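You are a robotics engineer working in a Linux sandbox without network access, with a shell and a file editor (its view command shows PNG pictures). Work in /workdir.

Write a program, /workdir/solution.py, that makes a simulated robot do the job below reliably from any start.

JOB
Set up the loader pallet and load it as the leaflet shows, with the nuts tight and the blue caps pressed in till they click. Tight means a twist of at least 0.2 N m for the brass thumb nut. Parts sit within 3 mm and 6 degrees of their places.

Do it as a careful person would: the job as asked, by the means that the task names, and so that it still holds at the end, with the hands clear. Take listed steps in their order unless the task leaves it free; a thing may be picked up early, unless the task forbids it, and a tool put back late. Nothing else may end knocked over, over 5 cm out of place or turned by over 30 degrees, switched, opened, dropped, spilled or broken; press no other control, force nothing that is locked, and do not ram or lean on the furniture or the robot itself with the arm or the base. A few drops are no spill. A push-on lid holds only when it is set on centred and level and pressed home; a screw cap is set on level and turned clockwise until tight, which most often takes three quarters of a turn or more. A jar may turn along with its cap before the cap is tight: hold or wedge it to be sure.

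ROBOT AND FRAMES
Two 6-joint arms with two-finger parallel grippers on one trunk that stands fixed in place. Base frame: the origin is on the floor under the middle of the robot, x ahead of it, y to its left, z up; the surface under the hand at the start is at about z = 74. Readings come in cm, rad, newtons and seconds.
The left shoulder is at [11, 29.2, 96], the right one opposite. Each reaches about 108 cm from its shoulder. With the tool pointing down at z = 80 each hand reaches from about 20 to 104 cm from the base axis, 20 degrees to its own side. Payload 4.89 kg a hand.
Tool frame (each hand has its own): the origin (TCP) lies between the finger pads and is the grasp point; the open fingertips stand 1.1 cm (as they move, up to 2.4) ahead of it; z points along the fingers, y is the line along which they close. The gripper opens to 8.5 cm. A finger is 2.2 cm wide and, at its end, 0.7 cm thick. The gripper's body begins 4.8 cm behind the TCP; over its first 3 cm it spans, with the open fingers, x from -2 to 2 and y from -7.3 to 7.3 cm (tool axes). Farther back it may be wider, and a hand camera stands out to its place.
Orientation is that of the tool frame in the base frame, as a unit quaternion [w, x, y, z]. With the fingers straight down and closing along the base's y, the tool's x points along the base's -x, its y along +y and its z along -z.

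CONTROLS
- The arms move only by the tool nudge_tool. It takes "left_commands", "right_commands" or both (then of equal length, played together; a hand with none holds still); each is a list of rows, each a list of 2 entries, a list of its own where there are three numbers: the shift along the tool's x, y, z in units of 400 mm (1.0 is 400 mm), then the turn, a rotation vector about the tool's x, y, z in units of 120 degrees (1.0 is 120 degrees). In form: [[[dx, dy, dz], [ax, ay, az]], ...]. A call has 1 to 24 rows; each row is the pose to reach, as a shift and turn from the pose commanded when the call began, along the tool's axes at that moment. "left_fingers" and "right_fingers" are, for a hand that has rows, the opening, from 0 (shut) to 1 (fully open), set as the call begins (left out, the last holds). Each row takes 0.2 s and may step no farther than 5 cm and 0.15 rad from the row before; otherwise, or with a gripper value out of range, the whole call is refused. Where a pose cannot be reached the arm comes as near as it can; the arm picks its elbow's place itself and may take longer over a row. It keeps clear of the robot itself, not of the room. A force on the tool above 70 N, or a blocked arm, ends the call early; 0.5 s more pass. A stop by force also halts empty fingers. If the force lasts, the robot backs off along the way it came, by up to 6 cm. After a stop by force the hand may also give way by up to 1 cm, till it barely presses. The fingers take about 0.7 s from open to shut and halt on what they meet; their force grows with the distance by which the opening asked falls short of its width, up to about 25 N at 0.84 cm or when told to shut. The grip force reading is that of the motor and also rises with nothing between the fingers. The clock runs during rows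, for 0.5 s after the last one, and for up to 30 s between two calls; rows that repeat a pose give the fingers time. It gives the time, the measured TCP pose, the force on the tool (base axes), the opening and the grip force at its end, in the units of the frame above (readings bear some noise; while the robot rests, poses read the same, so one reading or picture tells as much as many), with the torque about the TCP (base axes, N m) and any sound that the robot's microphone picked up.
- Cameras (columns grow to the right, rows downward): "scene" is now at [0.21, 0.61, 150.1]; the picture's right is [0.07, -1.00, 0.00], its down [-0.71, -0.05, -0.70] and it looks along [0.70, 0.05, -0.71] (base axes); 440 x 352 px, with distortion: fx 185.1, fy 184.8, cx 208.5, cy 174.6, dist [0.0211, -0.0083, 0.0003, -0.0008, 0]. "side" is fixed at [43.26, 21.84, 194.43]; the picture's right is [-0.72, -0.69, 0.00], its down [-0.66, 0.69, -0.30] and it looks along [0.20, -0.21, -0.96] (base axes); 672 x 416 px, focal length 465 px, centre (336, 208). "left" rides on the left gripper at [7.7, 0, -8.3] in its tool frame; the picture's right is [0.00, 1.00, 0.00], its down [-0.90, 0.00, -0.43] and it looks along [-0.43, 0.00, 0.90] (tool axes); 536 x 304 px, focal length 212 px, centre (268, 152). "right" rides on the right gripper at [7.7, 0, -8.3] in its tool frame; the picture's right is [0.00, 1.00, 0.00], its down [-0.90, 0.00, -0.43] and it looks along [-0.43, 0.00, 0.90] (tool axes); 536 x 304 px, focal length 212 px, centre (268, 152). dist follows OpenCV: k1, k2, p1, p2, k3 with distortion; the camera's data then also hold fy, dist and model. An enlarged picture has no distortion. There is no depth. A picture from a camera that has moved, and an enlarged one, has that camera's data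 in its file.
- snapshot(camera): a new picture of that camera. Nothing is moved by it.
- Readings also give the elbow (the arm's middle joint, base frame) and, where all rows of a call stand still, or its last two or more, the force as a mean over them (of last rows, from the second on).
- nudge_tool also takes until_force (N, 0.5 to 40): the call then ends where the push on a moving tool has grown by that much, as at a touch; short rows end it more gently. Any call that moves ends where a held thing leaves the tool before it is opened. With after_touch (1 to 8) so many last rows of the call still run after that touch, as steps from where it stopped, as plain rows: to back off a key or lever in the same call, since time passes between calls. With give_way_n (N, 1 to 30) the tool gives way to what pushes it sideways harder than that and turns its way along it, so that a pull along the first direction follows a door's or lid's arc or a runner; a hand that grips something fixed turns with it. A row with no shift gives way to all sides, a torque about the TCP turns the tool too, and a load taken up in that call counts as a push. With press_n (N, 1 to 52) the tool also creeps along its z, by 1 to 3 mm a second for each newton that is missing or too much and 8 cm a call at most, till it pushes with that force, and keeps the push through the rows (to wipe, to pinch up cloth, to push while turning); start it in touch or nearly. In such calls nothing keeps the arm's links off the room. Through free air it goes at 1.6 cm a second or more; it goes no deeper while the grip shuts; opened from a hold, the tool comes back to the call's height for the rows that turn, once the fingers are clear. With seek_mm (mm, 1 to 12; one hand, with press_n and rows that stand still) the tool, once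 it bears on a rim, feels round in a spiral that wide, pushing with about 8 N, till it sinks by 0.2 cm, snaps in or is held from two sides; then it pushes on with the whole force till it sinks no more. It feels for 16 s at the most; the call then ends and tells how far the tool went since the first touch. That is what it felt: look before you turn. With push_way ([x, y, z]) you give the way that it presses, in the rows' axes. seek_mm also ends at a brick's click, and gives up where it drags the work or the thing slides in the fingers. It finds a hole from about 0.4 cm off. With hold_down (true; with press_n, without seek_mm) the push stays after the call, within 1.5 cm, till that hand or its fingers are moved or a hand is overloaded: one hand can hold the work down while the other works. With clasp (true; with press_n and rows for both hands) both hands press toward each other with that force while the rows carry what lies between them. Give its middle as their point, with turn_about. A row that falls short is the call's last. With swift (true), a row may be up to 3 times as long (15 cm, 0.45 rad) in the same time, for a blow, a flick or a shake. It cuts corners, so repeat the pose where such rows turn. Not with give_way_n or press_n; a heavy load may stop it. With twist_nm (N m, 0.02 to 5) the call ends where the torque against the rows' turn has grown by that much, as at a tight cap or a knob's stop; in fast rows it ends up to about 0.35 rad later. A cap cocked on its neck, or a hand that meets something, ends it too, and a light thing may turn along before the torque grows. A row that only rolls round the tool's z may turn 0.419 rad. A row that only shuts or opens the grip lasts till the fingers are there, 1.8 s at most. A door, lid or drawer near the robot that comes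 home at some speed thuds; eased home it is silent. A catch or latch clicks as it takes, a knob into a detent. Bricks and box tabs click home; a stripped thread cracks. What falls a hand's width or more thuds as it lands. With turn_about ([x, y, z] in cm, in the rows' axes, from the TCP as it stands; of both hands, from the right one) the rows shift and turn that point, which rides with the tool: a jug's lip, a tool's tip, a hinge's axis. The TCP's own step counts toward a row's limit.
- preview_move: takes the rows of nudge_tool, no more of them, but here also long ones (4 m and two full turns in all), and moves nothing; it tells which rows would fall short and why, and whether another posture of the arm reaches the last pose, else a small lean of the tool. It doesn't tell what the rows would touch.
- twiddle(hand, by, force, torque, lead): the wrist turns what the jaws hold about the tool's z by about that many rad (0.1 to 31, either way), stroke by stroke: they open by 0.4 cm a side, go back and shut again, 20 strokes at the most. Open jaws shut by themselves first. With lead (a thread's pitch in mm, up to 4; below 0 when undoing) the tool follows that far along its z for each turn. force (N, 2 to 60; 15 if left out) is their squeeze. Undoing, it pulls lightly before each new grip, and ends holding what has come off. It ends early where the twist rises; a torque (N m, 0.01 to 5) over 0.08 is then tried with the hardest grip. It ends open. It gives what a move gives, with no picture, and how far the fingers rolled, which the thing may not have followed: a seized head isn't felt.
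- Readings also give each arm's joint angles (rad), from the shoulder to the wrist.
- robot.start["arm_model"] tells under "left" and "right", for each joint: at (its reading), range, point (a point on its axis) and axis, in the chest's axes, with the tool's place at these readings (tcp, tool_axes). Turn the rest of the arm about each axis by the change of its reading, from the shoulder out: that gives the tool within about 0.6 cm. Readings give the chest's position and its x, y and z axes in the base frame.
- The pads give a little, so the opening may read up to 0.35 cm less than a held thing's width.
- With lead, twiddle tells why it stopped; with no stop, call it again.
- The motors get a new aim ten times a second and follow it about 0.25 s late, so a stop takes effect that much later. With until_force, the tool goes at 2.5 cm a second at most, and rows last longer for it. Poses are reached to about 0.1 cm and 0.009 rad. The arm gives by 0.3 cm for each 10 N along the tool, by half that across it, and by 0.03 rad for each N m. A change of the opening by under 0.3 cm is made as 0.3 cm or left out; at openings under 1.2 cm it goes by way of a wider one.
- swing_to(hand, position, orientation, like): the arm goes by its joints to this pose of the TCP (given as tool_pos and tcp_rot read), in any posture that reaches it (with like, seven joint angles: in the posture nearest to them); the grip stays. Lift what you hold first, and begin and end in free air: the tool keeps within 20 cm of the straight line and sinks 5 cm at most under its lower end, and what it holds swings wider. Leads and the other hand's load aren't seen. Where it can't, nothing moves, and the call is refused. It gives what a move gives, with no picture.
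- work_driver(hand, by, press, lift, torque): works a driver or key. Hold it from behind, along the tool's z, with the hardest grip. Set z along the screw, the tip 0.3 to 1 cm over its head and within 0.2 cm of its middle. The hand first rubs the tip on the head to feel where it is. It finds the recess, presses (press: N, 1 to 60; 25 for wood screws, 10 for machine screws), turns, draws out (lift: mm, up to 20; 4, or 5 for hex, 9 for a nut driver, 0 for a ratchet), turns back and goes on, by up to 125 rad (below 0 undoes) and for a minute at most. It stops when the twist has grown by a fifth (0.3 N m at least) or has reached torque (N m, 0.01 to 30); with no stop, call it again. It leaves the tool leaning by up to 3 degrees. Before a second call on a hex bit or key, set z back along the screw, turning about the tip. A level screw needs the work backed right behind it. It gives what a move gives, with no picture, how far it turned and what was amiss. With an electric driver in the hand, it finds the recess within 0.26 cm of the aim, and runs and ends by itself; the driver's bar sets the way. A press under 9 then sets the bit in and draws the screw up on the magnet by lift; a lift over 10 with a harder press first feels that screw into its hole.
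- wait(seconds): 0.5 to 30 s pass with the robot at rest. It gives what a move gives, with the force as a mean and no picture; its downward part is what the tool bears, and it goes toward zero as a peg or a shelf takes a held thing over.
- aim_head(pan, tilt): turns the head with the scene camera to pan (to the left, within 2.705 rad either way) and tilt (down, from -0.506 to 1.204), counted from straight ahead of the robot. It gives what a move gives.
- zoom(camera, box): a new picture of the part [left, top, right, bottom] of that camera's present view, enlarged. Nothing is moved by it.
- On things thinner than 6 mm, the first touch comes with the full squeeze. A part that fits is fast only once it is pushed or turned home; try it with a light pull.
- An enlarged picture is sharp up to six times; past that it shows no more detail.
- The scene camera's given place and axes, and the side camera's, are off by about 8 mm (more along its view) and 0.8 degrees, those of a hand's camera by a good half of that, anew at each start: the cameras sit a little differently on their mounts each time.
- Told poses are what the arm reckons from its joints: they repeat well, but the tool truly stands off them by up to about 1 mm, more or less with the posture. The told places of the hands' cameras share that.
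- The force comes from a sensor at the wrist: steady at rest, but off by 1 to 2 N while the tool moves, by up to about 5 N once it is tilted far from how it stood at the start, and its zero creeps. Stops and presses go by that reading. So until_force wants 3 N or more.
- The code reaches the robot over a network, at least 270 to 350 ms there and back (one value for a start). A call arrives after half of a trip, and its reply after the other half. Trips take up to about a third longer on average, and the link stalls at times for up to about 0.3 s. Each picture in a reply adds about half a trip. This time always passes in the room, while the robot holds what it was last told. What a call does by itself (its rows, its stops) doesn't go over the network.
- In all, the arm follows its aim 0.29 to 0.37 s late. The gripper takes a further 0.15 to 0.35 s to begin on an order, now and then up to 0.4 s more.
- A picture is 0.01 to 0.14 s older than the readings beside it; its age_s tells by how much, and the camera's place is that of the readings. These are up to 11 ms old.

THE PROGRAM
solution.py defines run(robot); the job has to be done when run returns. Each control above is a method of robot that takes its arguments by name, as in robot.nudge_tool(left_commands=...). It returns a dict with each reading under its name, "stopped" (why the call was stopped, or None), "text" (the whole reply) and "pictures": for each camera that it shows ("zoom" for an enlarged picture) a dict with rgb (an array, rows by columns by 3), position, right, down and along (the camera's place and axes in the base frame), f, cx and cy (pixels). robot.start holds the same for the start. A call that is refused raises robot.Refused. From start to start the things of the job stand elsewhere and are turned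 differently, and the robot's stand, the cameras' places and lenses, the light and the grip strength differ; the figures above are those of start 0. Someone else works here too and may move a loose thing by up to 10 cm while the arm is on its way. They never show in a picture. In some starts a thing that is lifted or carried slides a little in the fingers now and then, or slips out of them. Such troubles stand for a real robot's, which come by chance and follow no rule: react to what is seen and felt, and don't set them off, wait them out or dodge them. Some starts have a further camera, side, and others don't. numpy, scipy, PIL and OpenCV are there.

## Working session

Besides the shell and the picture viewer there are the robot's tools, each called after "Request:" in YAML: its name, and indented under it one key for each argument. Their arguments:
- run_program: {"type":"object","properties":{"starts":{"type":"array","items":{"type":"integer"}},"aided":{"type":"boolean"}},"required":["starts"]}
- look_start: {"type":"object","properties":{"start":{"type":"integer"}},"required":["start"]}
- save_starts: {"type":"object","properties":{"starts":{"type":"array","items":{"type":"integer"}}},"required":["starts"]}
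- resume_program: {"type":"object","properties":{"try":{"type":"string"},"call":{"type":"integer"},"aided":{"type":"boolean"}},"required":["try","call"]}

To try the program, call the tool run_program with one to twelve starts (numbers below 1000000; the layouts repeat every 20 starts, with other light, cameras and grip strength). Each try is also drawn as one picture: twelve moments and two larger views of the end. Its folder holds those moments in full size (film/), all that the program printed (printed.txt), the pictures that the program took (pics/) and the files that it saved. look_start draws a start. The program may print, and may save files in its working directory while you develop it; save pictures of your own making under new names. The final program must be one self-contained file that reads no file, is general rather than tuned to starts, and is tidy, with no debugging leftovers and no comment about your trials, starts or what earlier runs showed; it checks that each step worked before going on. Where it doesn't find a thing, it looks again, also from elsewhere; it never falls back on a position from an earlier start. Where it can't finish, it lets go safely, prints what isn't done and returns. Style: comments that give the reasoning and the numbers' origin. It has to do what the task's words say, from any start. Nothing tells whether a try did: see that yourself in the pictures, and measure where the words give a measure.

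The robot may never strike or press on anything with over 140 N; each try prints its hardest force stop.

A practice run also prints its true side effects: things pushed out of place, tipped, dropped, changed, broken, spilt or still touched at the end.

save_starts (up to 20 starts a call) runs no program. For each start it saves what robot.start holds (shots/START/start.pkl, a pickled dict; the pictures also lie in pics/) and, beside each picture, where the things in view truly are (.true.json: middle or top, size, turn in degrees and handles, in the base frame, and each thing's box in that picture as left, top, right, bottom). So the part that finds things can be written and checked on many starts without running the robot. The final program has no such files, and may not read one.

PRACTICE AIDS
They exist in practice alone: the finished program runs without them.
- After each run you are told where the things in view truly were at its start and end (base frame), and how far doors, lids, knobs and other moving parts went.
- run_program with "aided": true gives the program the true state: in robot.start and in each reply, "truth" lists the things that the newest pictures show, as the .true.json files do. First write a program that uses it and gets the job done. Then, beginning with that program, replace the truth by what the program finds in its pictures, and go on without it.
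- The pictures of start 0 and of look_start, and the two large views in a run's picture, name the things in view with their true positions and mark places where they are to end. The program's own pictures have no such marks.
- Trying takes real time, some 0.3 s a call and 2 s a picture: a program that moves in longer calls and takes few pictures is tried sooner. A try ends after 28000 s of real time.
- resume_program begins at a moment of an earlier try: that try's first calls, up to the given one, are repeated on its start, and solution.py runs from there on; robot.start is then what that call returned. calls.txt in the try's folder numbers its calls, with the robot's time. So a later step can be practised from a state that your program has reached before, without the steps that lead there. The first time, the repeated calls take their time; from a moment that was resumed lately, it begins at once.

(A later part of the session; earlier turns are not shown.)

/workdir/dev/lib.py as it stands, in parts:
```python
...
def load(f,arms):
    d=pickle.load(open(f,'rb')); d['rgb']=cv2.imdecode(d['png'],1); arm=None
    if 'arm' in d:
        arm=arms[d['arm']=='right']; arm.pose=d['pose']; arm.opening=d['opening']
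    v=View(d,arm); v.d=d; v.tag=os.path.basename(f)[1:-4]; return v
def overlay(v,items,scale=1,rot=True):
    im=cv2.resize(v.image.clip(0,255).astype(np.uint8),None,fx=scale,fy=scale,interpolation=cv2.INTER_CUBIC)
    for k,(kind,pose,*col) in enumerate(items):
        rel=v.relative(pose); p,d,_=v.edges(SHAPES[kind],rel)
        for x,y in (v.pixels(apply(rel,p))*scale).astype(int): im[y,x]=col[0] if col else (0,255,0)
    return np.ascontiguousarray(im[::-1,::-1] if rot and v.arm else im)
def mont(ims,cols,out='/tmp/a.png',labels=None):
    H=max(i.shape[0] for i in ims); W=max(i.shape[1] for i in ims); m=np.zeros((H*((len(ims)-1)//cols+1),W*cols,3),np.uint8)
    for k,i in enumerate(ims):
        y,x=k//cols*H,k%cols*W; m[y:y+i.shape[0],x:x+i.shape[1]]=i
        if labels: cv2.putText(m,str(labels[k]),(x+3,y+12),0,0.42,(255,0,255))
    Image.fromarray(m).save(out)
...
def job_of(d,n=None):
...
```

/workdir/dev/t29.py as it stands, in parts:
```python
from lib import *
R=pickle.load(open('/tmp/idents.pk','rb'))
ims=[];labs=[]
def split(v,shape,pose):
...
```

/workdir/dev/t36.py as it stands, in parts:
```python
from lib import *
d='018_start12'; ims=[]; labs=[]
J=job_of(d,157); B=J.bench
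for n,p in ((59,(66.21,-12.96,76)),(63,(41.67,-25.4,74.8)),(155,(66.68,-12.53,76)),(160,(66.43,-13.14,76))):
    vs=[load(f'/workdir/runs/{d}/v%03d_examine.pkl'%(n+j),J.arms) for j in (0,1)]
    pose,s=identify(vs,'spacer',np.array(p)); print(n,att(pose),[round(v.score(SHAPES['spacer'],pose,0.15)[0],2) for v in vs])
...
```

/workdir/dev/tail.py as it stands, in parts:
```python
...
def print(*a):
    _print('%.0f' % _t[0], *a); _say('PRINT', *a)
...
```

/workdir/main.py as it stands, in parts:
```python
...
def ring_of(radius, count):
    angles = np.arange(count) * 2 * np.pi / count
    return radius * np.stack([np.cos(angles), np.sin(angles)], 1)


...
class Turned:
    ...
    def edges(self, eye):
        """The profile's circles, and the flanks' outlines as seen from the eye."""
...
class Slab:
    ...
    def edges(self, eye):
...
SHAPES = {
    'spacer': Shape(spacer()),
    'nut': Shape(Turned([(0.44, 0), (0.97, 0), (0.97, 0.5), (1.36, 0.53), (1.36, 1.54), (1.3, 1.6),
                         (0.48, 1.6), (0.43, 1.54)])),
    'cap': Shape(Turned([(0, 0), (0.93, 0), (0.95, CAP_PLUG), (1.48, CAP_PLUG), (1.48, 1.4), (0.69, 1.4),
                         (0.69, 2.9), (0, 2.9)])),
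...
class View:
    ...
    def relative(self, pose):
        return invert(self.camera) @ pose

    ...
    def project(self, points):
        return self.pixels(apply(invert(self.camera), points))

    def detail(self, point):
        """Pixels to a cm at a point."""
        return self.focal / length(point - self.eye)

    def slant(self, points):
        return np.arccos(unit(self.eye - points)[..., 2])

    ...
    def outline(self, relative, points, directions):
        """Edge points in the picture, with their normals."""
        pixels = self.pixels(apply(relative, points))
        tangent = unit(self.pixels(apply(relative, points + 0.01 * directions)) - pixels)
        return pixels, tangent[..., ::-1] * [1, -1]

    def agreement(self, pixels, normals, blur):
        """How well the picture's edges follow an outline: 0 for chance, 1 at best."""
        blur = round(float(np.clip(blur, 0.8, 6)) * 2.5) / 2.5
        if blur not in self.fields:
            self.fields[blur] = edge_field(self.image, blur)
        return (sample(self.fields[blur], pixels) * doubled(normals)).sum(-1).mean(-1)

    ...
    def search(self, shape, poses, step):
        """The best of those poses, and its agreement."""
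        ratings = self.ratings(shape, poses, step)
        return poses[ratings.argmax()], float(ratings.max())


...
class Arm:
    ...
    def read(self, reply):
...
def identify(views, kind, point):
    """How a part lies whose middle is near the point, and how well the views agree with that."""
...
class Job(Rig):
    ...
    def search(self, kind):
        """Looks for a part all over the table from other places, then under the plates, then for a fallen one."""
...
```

```bash
cd /workdir; python3 - <<'EOF'
import glob,re
for d in sorted(glob.glob('runs/01[578]_*')):
    L=open(d+'/moves.txt').read().split('\n'); inj=False; pick=None
    for i,l in enumerate(L):
        if '# PICK' in l: pick=l; t0=None
        if 'DROP' in l: inj=True
        if ' grip<pick' in l: t0=float(l.split()[0])
        if 'PRINT' in l and 'left the fingers' in l:
            if inj: inj=False; continue
            m=[x for x in L[i-6:i] if not x.startswith('   #')]
            m=[x for x in m if 'left the tool' in x] or m[-1:]
            x=m[-1]; p=re.search(r'-> (\[.*?\])',x)[1]
            nxt=[y for y in L[i:i+400] if 'IDENT' in y or '# PICK' in y][:1]
            print(d[5:],re.search(r'PICK (\w+).*?(\[.*?\])',pick).groups(),'dt %.1f'%(float(x.split()[0])-(t0 or 0)),x.split()[2],p,'|',nxt and nxt[0][5:110])
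EOF
```

```text
015_start20 ('nut', '[76.48 43.94 74.  ]') dt 3.5 follow<travel<hover [78.28, 36.42, 86.0] | PICK nut left cost 0.00 [63.88  3.87 74.  ] shift [-0.03 -0.03 -0.  ] seen True kept True bbbccchhhmnnnn
015_start20 ('nut', '[92.27 52.78 74.  ]') dt 3.5 follow<travel<hover [91.17, 49.31, 85.93] | []
015_start21 ('plate', '[59.8  -9.03 75.07]') dt 4.2 follow<travel<hover [64.04, -5.98, 85.78] | PICK plate right cost 0.03 [ 62.21 -10.35  75.12] shift [-0.02  0.03 -0.01] seen True kept True bbbccchhh
015_start21 ('nut', '[63.85 42.46 74.  ]') dt 5.1 follow<travel<hover [64.54, 9.73, 85.89] | PICK nut left cost 0.99 [82.67 11.97 74.  ] shift [ 0.11  0.08 -0.  ] seen True kept True bbbccchhhmnnnp
015_start21 ('blank', '[60.42 44.58 74.  ]') dt 2.1 follow<rise<pick [60.45, 44.59, 83.9] | PICK blank left cost 0.00 [60.77 44.16 74.  ] shift [-0.04 -0.07 -0.  ] seen True kept True bbbccchhhmnnp
015_start21 ('blank', '[58.  32.6 74. ]') dt 3.5 follow<travel<hover [59.89, 33.03, 89.95] | PICK blank left cost 0.00 [57.74 32.74 74.  ] shift [-0.    0.04 -0.  ] seen True kept True bbbccchhhmnnp
015_start37 ('nut', '[63.03 39.01 74.  ]') dt 1.6 follow<rise<pick [63.12, 39.02, 79.82] | PICK nut left cost 0.00 [60.21 45.21 74.  ] shift [ 0.02  0.01 -0.  ] seen True kept True bbbccchhhmnnnn
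015_start38 ('nut', '[57.69 39.23 74.  ]') dt 3.5 follow<travel<hover [59.61, 34.68, 85.84] | PICK nut left cost 0.00 [68.17 35.1  74.  ] shift [-0.   -0.08  0.  ] seen True kept True bbbccchhhmnnnn
017_start11 ('cap', '[ 54.71 -38.89  74.  ]') dt 4.1 follow<travel<hover [60.74, -27.26, 88.99] | IDENT 105_examine cap at [ 48.74 -49.83  75.45] -> [ 48.07 -52.11  74.8 ] tilt 66 dir 63 score 0.74 cpu 6
017_start11 ('blank', '[78.95 31.32 74.  ]') dt 4.6 follow<travel<hover [70.48, 12.42, 92.7] | IDENT 124_examine blank at [72.46  9.9  77.86] -> [69.98  6.75 76.95] tilt 123 dir 53 score 0.23 cpu 6
017_start15 ('spacer', '[89.49 17.29 74.  ]') dt 1.7 follow<rise<pick [88.93, 16.93, 79.94] | IDENT 051_examine spacer at [90.02 18.09 74.75] -> [90.04 18.02 73.88] tilt 0 dir -180 score 0.80 cpu 6
017_start15 ('blank', '[ 59.27 -10.95  74.  ]') dt 3.3 follow<travel<place [59.17, -11.01, 92.58] | IDENT 192_examine blank at [ 69.38 -14.88  77.88] -> [ 69.88 -15.64  75.62] tilt 24 dir 37 score 0.20 cpu
017_start8 ('nut', '[54.02 -7.07 74.  ]') dt 4.3 follow<travel<hover [72.55, -16.95, 85.87] | IDENT 066_examine nut at [ 65.37 -13.44  74.8 ] -> [ 65.32 -13.45  73.93] tilt 1 dir -136 score 0.70 cpu 
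017_start8 ('nut', '[60.73 -7.2  74.  ]') dt 3.6 follow<travel<hover [66.54, -11.29, 85.94] | IDENT 079_examine nut at [58.71 -6.43 74.8 ] -> [58.61 -6.47 73.9 ] tilt 1 dir -154 score 0.70 cpu 7
017_start8 ('cap', '[ 71.58 -56.87  74.  ]') dt 3.8 follow<travel<place [73.2, -51.69, 89.74] | PICK cap right cost 0.00 [ 84.92 -46.77  74.  ] tilt 0 dir -140 lean 0 width 1.4 bbbcm
017_start9 ('nut', '[66.78 24.69 74.  ]') dt 3.6 follow<travel<hover [64.2, 20.45, 85.79] | IDENT 081_examine nut at [69.85 28.51 74.8 ] -> [69.93 28.64 75.59] tilt 179 dir -75 score 0.72 cpu 7
017_start9 ('cap', '[ 60.99 -34.15  74.  ]') dt 3.1 follow<travel<hover [61.02, -34.09, 88.2] | IDENT 118_examine cap at [ 63.96 -34.76  75.18] -> [ 62.93 -34.52  75.84] tilt 119 dir -12 score 0.65 cpu
018_start20 ('hub', '[ 91.07 -24.37  74.  ]') dt 2.4 follow<travel<hover [90.99, -24.35, 84.68] | IDENT 121_examine hub at [ 92.68 -25.34  77.6 ] -> [ 92.71 -25.27  73.86] tilt 0 dir -173 score 0.87 cpu 
018_start20 ('hub', '[ 92.7  -25.28  74.  ]') dt 3.7 follow<travel<hover [91.3, -21.37, 91.04] | IDENT 126_examine hub at [ 88.48 -24.71  77.6 ] -> [ 88.54 -24.71  73.97] tilt 0 dir -143 score 0.86 cpu 
018_start21 ('nut', '[ 68.68 -10.64  77.15]') dt 2.0 follow<rise<pick [68.67, -10.66, 83.01] | IDENT 089_examine nut at [ 63.38 -13.31  76.29] -> [ 63.54 -12.99  77.92] tilt 63 dir -47 score 0.15 cpu 
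018_start8 ('hub', '[ 80.8  -60.98  74.  ]') dt 1.7 follow<rise<pick [80.74, -61.01, 83.96] | IDENT 079_examine hub at [ 80.82 -61.03  77.6 ] -> [ 80.86 -60.99  73.96] tilt 0 dir 172 score 0.83 cpu 4
018_start8 ('hub', '[ 85.69 -32.12  74.  ]') dt 3.0 follow<travel<hover [85.74, -32.08, 90.96] | IDENT 087_examine hub at [ 85.86 -32.16  77.6 ] -> [ 85.87 -32.14  73.97] tilt 0 dir 160 score 0.86 cpu 4
```

```bash
cd /workdir/dev; grep '#' ../runs/018_start15/moves.txt | grep -v 'STEP\|SITE\|PLACED\|INSERT' | cut -c1-170 | tail -42; cat > t30.py <<'EOF'
from lib import *
R=pickle.load(open('/tmp/idents.pk','rb'))
false={60,62,64,75,81,82,86,87,88,89,90,91,93,94,95,96,97,102,103}
for n,p,f in ((59,(66.21,-12.96,76),0),(63,(41.67,-25.4,74.8),1),(155,(66.68,-12.53,76),0),(160,(66.43,-13.14,76),0),(135,(41.35,-35.67,74.8),1),(107,(41.45,11.3,74.8),1)):
    d='018_start12'; J=job_of(d,n); vs=[load(f'/workdir/runs/{d}/v%03d_examine.pkl'%(n+j),J.arms) for j in (0,1)]
    pose,s=identify(vs,'spacer',np.array(p)); 
    if f: false.add(len(R))
    R.append((d,n,'spacer',p,s,pose,0.5))
def split(v,shape,pose):
    rel=v.relative(pose); p,d,share=v.edges(shape,rel)
    px,n=v.outline(rel,p,d); det=v.detail(pose[:3,3])
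    i=np.unique(np.round(px/(0.15*det)),axis=0,return_index=True)[1]; px,n=px[i],n[i]
    out=[]
    for t in ring_of(1,8)[:4]:
        m=np.abs(n@t)>0.7
        out.append(v.agreement(px[m],n[m],0.025*det))
    return [v.agreement(px,n,0.025*det),min(out)]
out=[]
for k,(d,n,kind,p,s,pose,score) in enumerate(R):
    if score<0.3: continue
    J=job_of(d,n); vs=[load(f'/workdir/runs/{d}/v%03d_examine.pkl'%(n+j),J.arms) for j in (0,1)]
    a=np.array([split(v,SHAPES[kind],pose) for v in vs])
    out.append((k,k in false,kind,a[:,0].mean(),a[:,0].min(),a[:,1].mean(),a[:,1].max()))
for o in sorted(out,key=lambda o:o[5])[:34]: print(o[:3],np.round(o[3:],2))
EOF
python3 t30.py
```

```text
   # HOLD 344_set_aside marker [ 0.21 -0.04  0.   -0.    0.   -0.  ] [0.36 0.56]
   # PRINT there is no room to put down a marker
   # REST marker ('[ 70.63 -36.29  75.09] tilt 66 dir -125', 'lean 10 cost 0.05') cpu 0
   # HOLD 345_set_aside marker [-0.03  0.02  0.   -0.    0.   -0.  ] [0.57 0.56]
   # STRAY 346_look marker [ 68.9 -38.6] 0.56
   # STRAY 347_look marker [ 68.9 -38.6] 0.57
   # IDENT 348_examine marker at [ 68.91 -38.55  75.6 ] -> [ 70.8  -36.08  75.14] tilt 95 dir -127 score 0.65 cpu 9
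   # PICK marker right cost 1.24 [ 70.8  -36.07  75.19] tilt 90 dir -127 lean 28 width 2.4 m
   # REST marker ('[ 78.96 -36.84  74.2 ] tilt 10 dir -123', 'lean 53 cost 1.08') cpu 0
   # HOLD 351_set_aside marker [-0.15 -0.04  0.42 -0.31  0.33  0.  ] [0.41 0.71]
   # STRAY 352_look marker [ 79.5 -40.7] 0.55
   # STRAY 353_look marker [ 79.5 -40.7] 0.55
   # IDENT 354_examine marker at [ 79.54 -40.71  75.6 ] -> [ 76.88 -39.12  75.12] tilt 89 dir -33 score 0.50 cpu 12
   # PICK marker right cost 1.28 [ 76.88 -39.12  75.18] tilt 90 dir -33 lean 28 width 2.4 m
   # REST marker ('[ 69.46 -35.83  75.08] tilt 66 dir -98', 'lean 3 cost 0.04') cpu 1
   # HOLD 357_set_aside marker [0.11 0.01 0.   0.   0.   0.  ] [0.52 0.58]
   # STRAY 358_look marker [ 69.1 -38.5] 0.55
   # STRAY 359_look marker [ 69.1 -38.5] 0.56
   # IDENT 360_examine marker at [ 69.13 -38.48  75.6 ] -> [ 69.44 -35.46  75.32] tilt 97 dir -96 score 0.60 cpu 11
   # PICK marker right cost 3.50 [ 69.44 -35.44  75.18] tilt 90 dir -96 lean 7 width 2.4 m
   # REST marker ('[ 82.52 -36.86  75.08] tilt 66 dir -172', 'lean 17 cost 0.04') cpu 0
   # HOLD 363_set_aside marker [ 0.08  0.02  0.   -0.    0.   -0.  ] [0.55 0.64]
   # STRAY 364_look marker [ 79.8 -37.2] 0.56
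   # STRAY 365_look marker [ 79.8 -37.2] 0.55
   # IDENT 366_examine marker at [ 79.77 -37.23  75.6 ] -> [ 82.74 -36.75  75.19] tilt 91 dir -171 score 0.71 cpu 11
   # PICK marker right cost 1.27 [ 82.75 -36.75  75.18] tilt 90 dir -171 lean 28 width 2.4 m
   # REST marker ('[ 71.07 -36.68  75.08] tilt 66 dir -138', 'lean 3 cost 0.02') cpu 1
   # HOLD 369_set_aside marker [-0.28  0.01  0.44  1.05  0.25 -0.  ] [0.51 0.69]
   # STRAY 370_look marker [ 68.8 -38.8] 0.56
   # STRAY 371_look marker [ 68.8 -38.7] 0.57
   # IDENT 372_examine marker at [ 68.82 -38.75  75.6 ] -> [ 70.99 -36.63  75.23] tilt 94 dir -136 score 0.70 cpu 12
   # PICK marker right cost 1.46 [ 71.   -36.63  75.18] tilt 90 dir -136 lean 28 width 2.4 m
   # REST marker ('[ 78.34 -37.58  74.2 ] tilt 10 dir 42', 'lean 53 cost 0.10') cpu 0
   # HOLD 375_set_aside marker [-0.21 -0.01  0.39  0.76  0.44 -0.  ] [0.55 0.74]
   # IDENT 378_examine marker at [ 78.15 -37.23  76.9 ] -> [ 78.18 -37.24  73.93] tilt 0 dir -170 score 0.79 cpu 10
   # PICK marker right cost 0.03 [ 78.17 -37.25  74.  ] tilt 0 dir -170 lean 0 width 0.4 m
   # DROP marker [ 78.77 -29.    85.75] tilt 0 dir -29 row 3 of 5
   # PRINT a marker has left the fingers
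   # IDENT 383_examine marker at [ 78.44 -32.58  76.9 ] -> [ 78.46 -32.6   73.94] tilt 0 dir 174 score 0.76 cpu 11
   # PICK marker right cost 0.02 [ 78.44 -32.6   74.  ] tilt 0 dir 174 lean 0 width 0.4 m
   # HOLD 386_place marker [ 0.1  -0.02  0.    0.   -0.    0.  ] [0.77 0.71]
   # PRINT done
(112, True, 'spacer') [ 0.47  0.42 -0.23 -0.2 ]
(103, True, 'spacer') [ 0.3   0.3  -0.23 -0.21]
(94, True, 'spacer') [ 0.3   0.15 -0.17 -0.14]
(115, True, 'spacer') [ 0.34  0.31 -0.17 -0.1 ]
(116, True, 'spacer') [ 0.34  0.29 -0.16 -0.13]
(93, True, 'spacer') [ 0.29  0.27 -0.15 -0.12]
(81, True, 'spacer') [ 0.3   0.29 -0.13 -0.1 ]
(88, True, 'spacer') [ 0.4   0.3  -0.1  -0.06]
(91, True, 'spacer') [ 0.31  0.19 -0.01  0.02]
(87, True, 'spacer') [ 0.34  0.31 -0.01 -0.  ]
(75, True, 'blank') [0.22 0.21 0.01 0.01]
(62, True, 'spacer') [0.26 0.14 0.07 0.08]
(102, True, 'spacer') [0.25 0.12 0.07 0.17]
(96, True, 'spacer') [0.42 0.36 0.08 0.12]
(95, True, 'spacer') [0.28 0.12 0.13 0.17]
(89, True, 'spacer') [0.37 0.33 0.2  0.33]
(82, True, 'spacer') [0.3  0.17 0.22 0.3 ]
(90, True, 'spacer') [0.34 0.29 0.24 0.31]
(60, True, 'spacer') [0.37 0.19 0.24 0.32]
(64, True, 'spacer') [0.32 0.31 0.24 0.25]
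(86, True, 'spacer') [0.34 0.29 0.28 0.28]
(6, False, 'nut') [0.56 0.51 0.28 0.58]
(97, True, 'spacer') [0.46 0.43 0.4  0.44]
(4, False, 'nut') [0.62 0.61 0.41 0.55]
(114, False, 'spacer') [0.59 0.56 0.47 0.53]
(104, False, 'spacer') [0.52 0.51 0.49 0.5 ]
(3, False, 'blank') [0.58 0.53 0.5  0.6 ]
(1, False, 'marker') [0.63 0.58 0.5  0.52]
(111, False, 'spacer') [0.58 0.36 0.52 0.76]
(58, False, 'blank') [0.58 0.55 0.52 0.56]
(54, False, 'nut') [0.59 0.58 0.52 0.52]
(113, False, 'spacer') [0.59 0.49 0.52 0.59]
(76, False, 'blank') [0.59 0.58 0.53 0.54]
(108, False, 'nut') [0.58 0.55 0.53 0.61]
```

```bash
cd /workdir/dev; cat x_skip.py | head -30; cat x_drop.py; cat > t37.py <<'EOF'
from lib import *
ims=[];labs=[]
for d,p,n0 in (('018_start13',(72.4,-11.9,82.4),0),('018_start14',(76.9,-12.8,77.4),0)):
    J=job_of(d,999); p=np.array(p)
    L=[l for l in open(f'/workdir/runs/{d}/moves.txt')]; i=max(k for k,l in enumerate(L) if 'DROP' in l); n0=int([l for l in L[i:] if 'STEP' in l][0].split()[4])
    k=0
    for f in sorted(glob.glob(f'/workdir/runs/{d}/v*_look.pkl')):
        if int(os.path.basename(f)[1:4])<n0: continue
        v=load(f,J.arms); px=v.project(p[None])[0]
        if np.all(px>40)&np.all(px<v.size-40) and v.slant(p)<0.7 and k<6:
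            k+=1; ims.append(overlay(v,[])); labs.append(d[-2:]+' '+v.tag)
mont(ims,3,labels=labs)
EOF
python3 t37.py
```

```text
_drops = {}
_ocg = Job.check_grip
def _cg(self, arm):
    kind = arm.held and arm.held.kind
    try: _ocg(self, arm)
    except Trouble:
        _drops.setdefault(kind, []).append(self.hints[-1]); raise
Job.check_grip = _cg
_osearch = Job.search
def _search(self, kind):
    if not _drops.get(kind): return _osearch(self, kind)
    p = _drops[kind].pop()
    print('LOST', kind, p.round(1))
    for roll, slant in ((-1.5, 0.3), (1.5, 0.3)):
        self.look(p, distance=30, roll=roll, slant=slant)
    if self.bench.loose(kind): return
    if kind in ('spacer', 'plate'): raise Stuck('lost')
    site = next(s for s in self.sites if not s.thing)
    site.thing = True
    if kind == 'hub':
        for c in self.sites:
            if c.kind == 'cap' and length(c.pose[:2, 3] - site.pose[:2, 3]) < 1: c.thing = True
Job.search = _search


# ---- test only: let parts fall askew on purpose, and see whether they are found and stood up
def _drop(self, arm, rng, most=0.95):
    for _ in range(200):
        pose = varied(arm.aim @ frame(turn=(0, rng.choice([-1, 1]) * rng.uniform(0.55, 1) * most, 0)), np.r_[rng.uniform(-7, 7, 2), 0, 0, 0, rng.uniform(-2, 2)])
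        pose = self.aloft(arm, pose, FULL_OPENING)
        if arm.reaches(pose) and lean_of(pose) < 1.0 and arm.clearance(pose[None], FULL_OPENING, self.bench.furniture_points, 3)[0] > 2.5:
            break
    self.travel(arm, pose)
    _say('DROP', arm.held.kind, _att(arm.load.pose))
    arm.grip(FULL_OPENING); arm.grip(0)

def _work(self):
    self.prepare()
    self.sites, self.planner = lay_out(self.bench.pallet.pose), Planner(self.bench, self.arms)
    rng = np.random.default_rng(int(abs(sum(self.robot.start['left_tool_pos'])) * 100))
    for kind in list(rng.permutation(['spacer', 'nut', 'cap', 'hub', 'blank', 'marker'])) * ROUNDS:
        kind = str(kind); sites = [s for s in self.sites if s.kind == kind]; count = len(self.bench.loose(kind)); dropped = False
        for it in range(12):
            _state(self, kind); self.stance = None
            try:
                held = [a for a in self.arms if a.held]; fallen = [t for t in self.bench.loose(kind) if is_fallen(t)]
                if held and not dropped:
                    dropped = True; _drop(self, held[0], rng)
                elif held: self.set_aside(held[0], sites)
                elif self.strayed: self.recover(self.strayed[-1]); self.strayed.pop()
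                elif len(self.bench.loose(kind)) < count: print('RESULT', kind, 'not found'); break
                elif not dropped:
                    things = self.bench.loose(kind); take = self.planner.first([things[i] for i in rng.permutation(len(things))[:2]])
                    if not take: break
                    self.pick(take)
                elif fallen:
                    take = self.planner.first(fallen) or self.planner.culprit(fallen)
                    if not take: print('RESULT', kind, 'no way to take', _att(fallen[0].pose)); self.bench.furniture_points; break
                    self.pick(take)
                else: print('RESULT', kind, 'upright after', it); break
            except (Trouble, self.robot.Refused) as trouble:
                print(trouble)
                if isinstance(trouble, Lost): self.strayed.append(trouble.thing)
                elif self.stance: self.planner.failed.append(self.stance.tool)
        else: print('RESULT', kind, 'too long')
Job.work = _work
Job.report = lambda self: None
ROUNDS = 1
```

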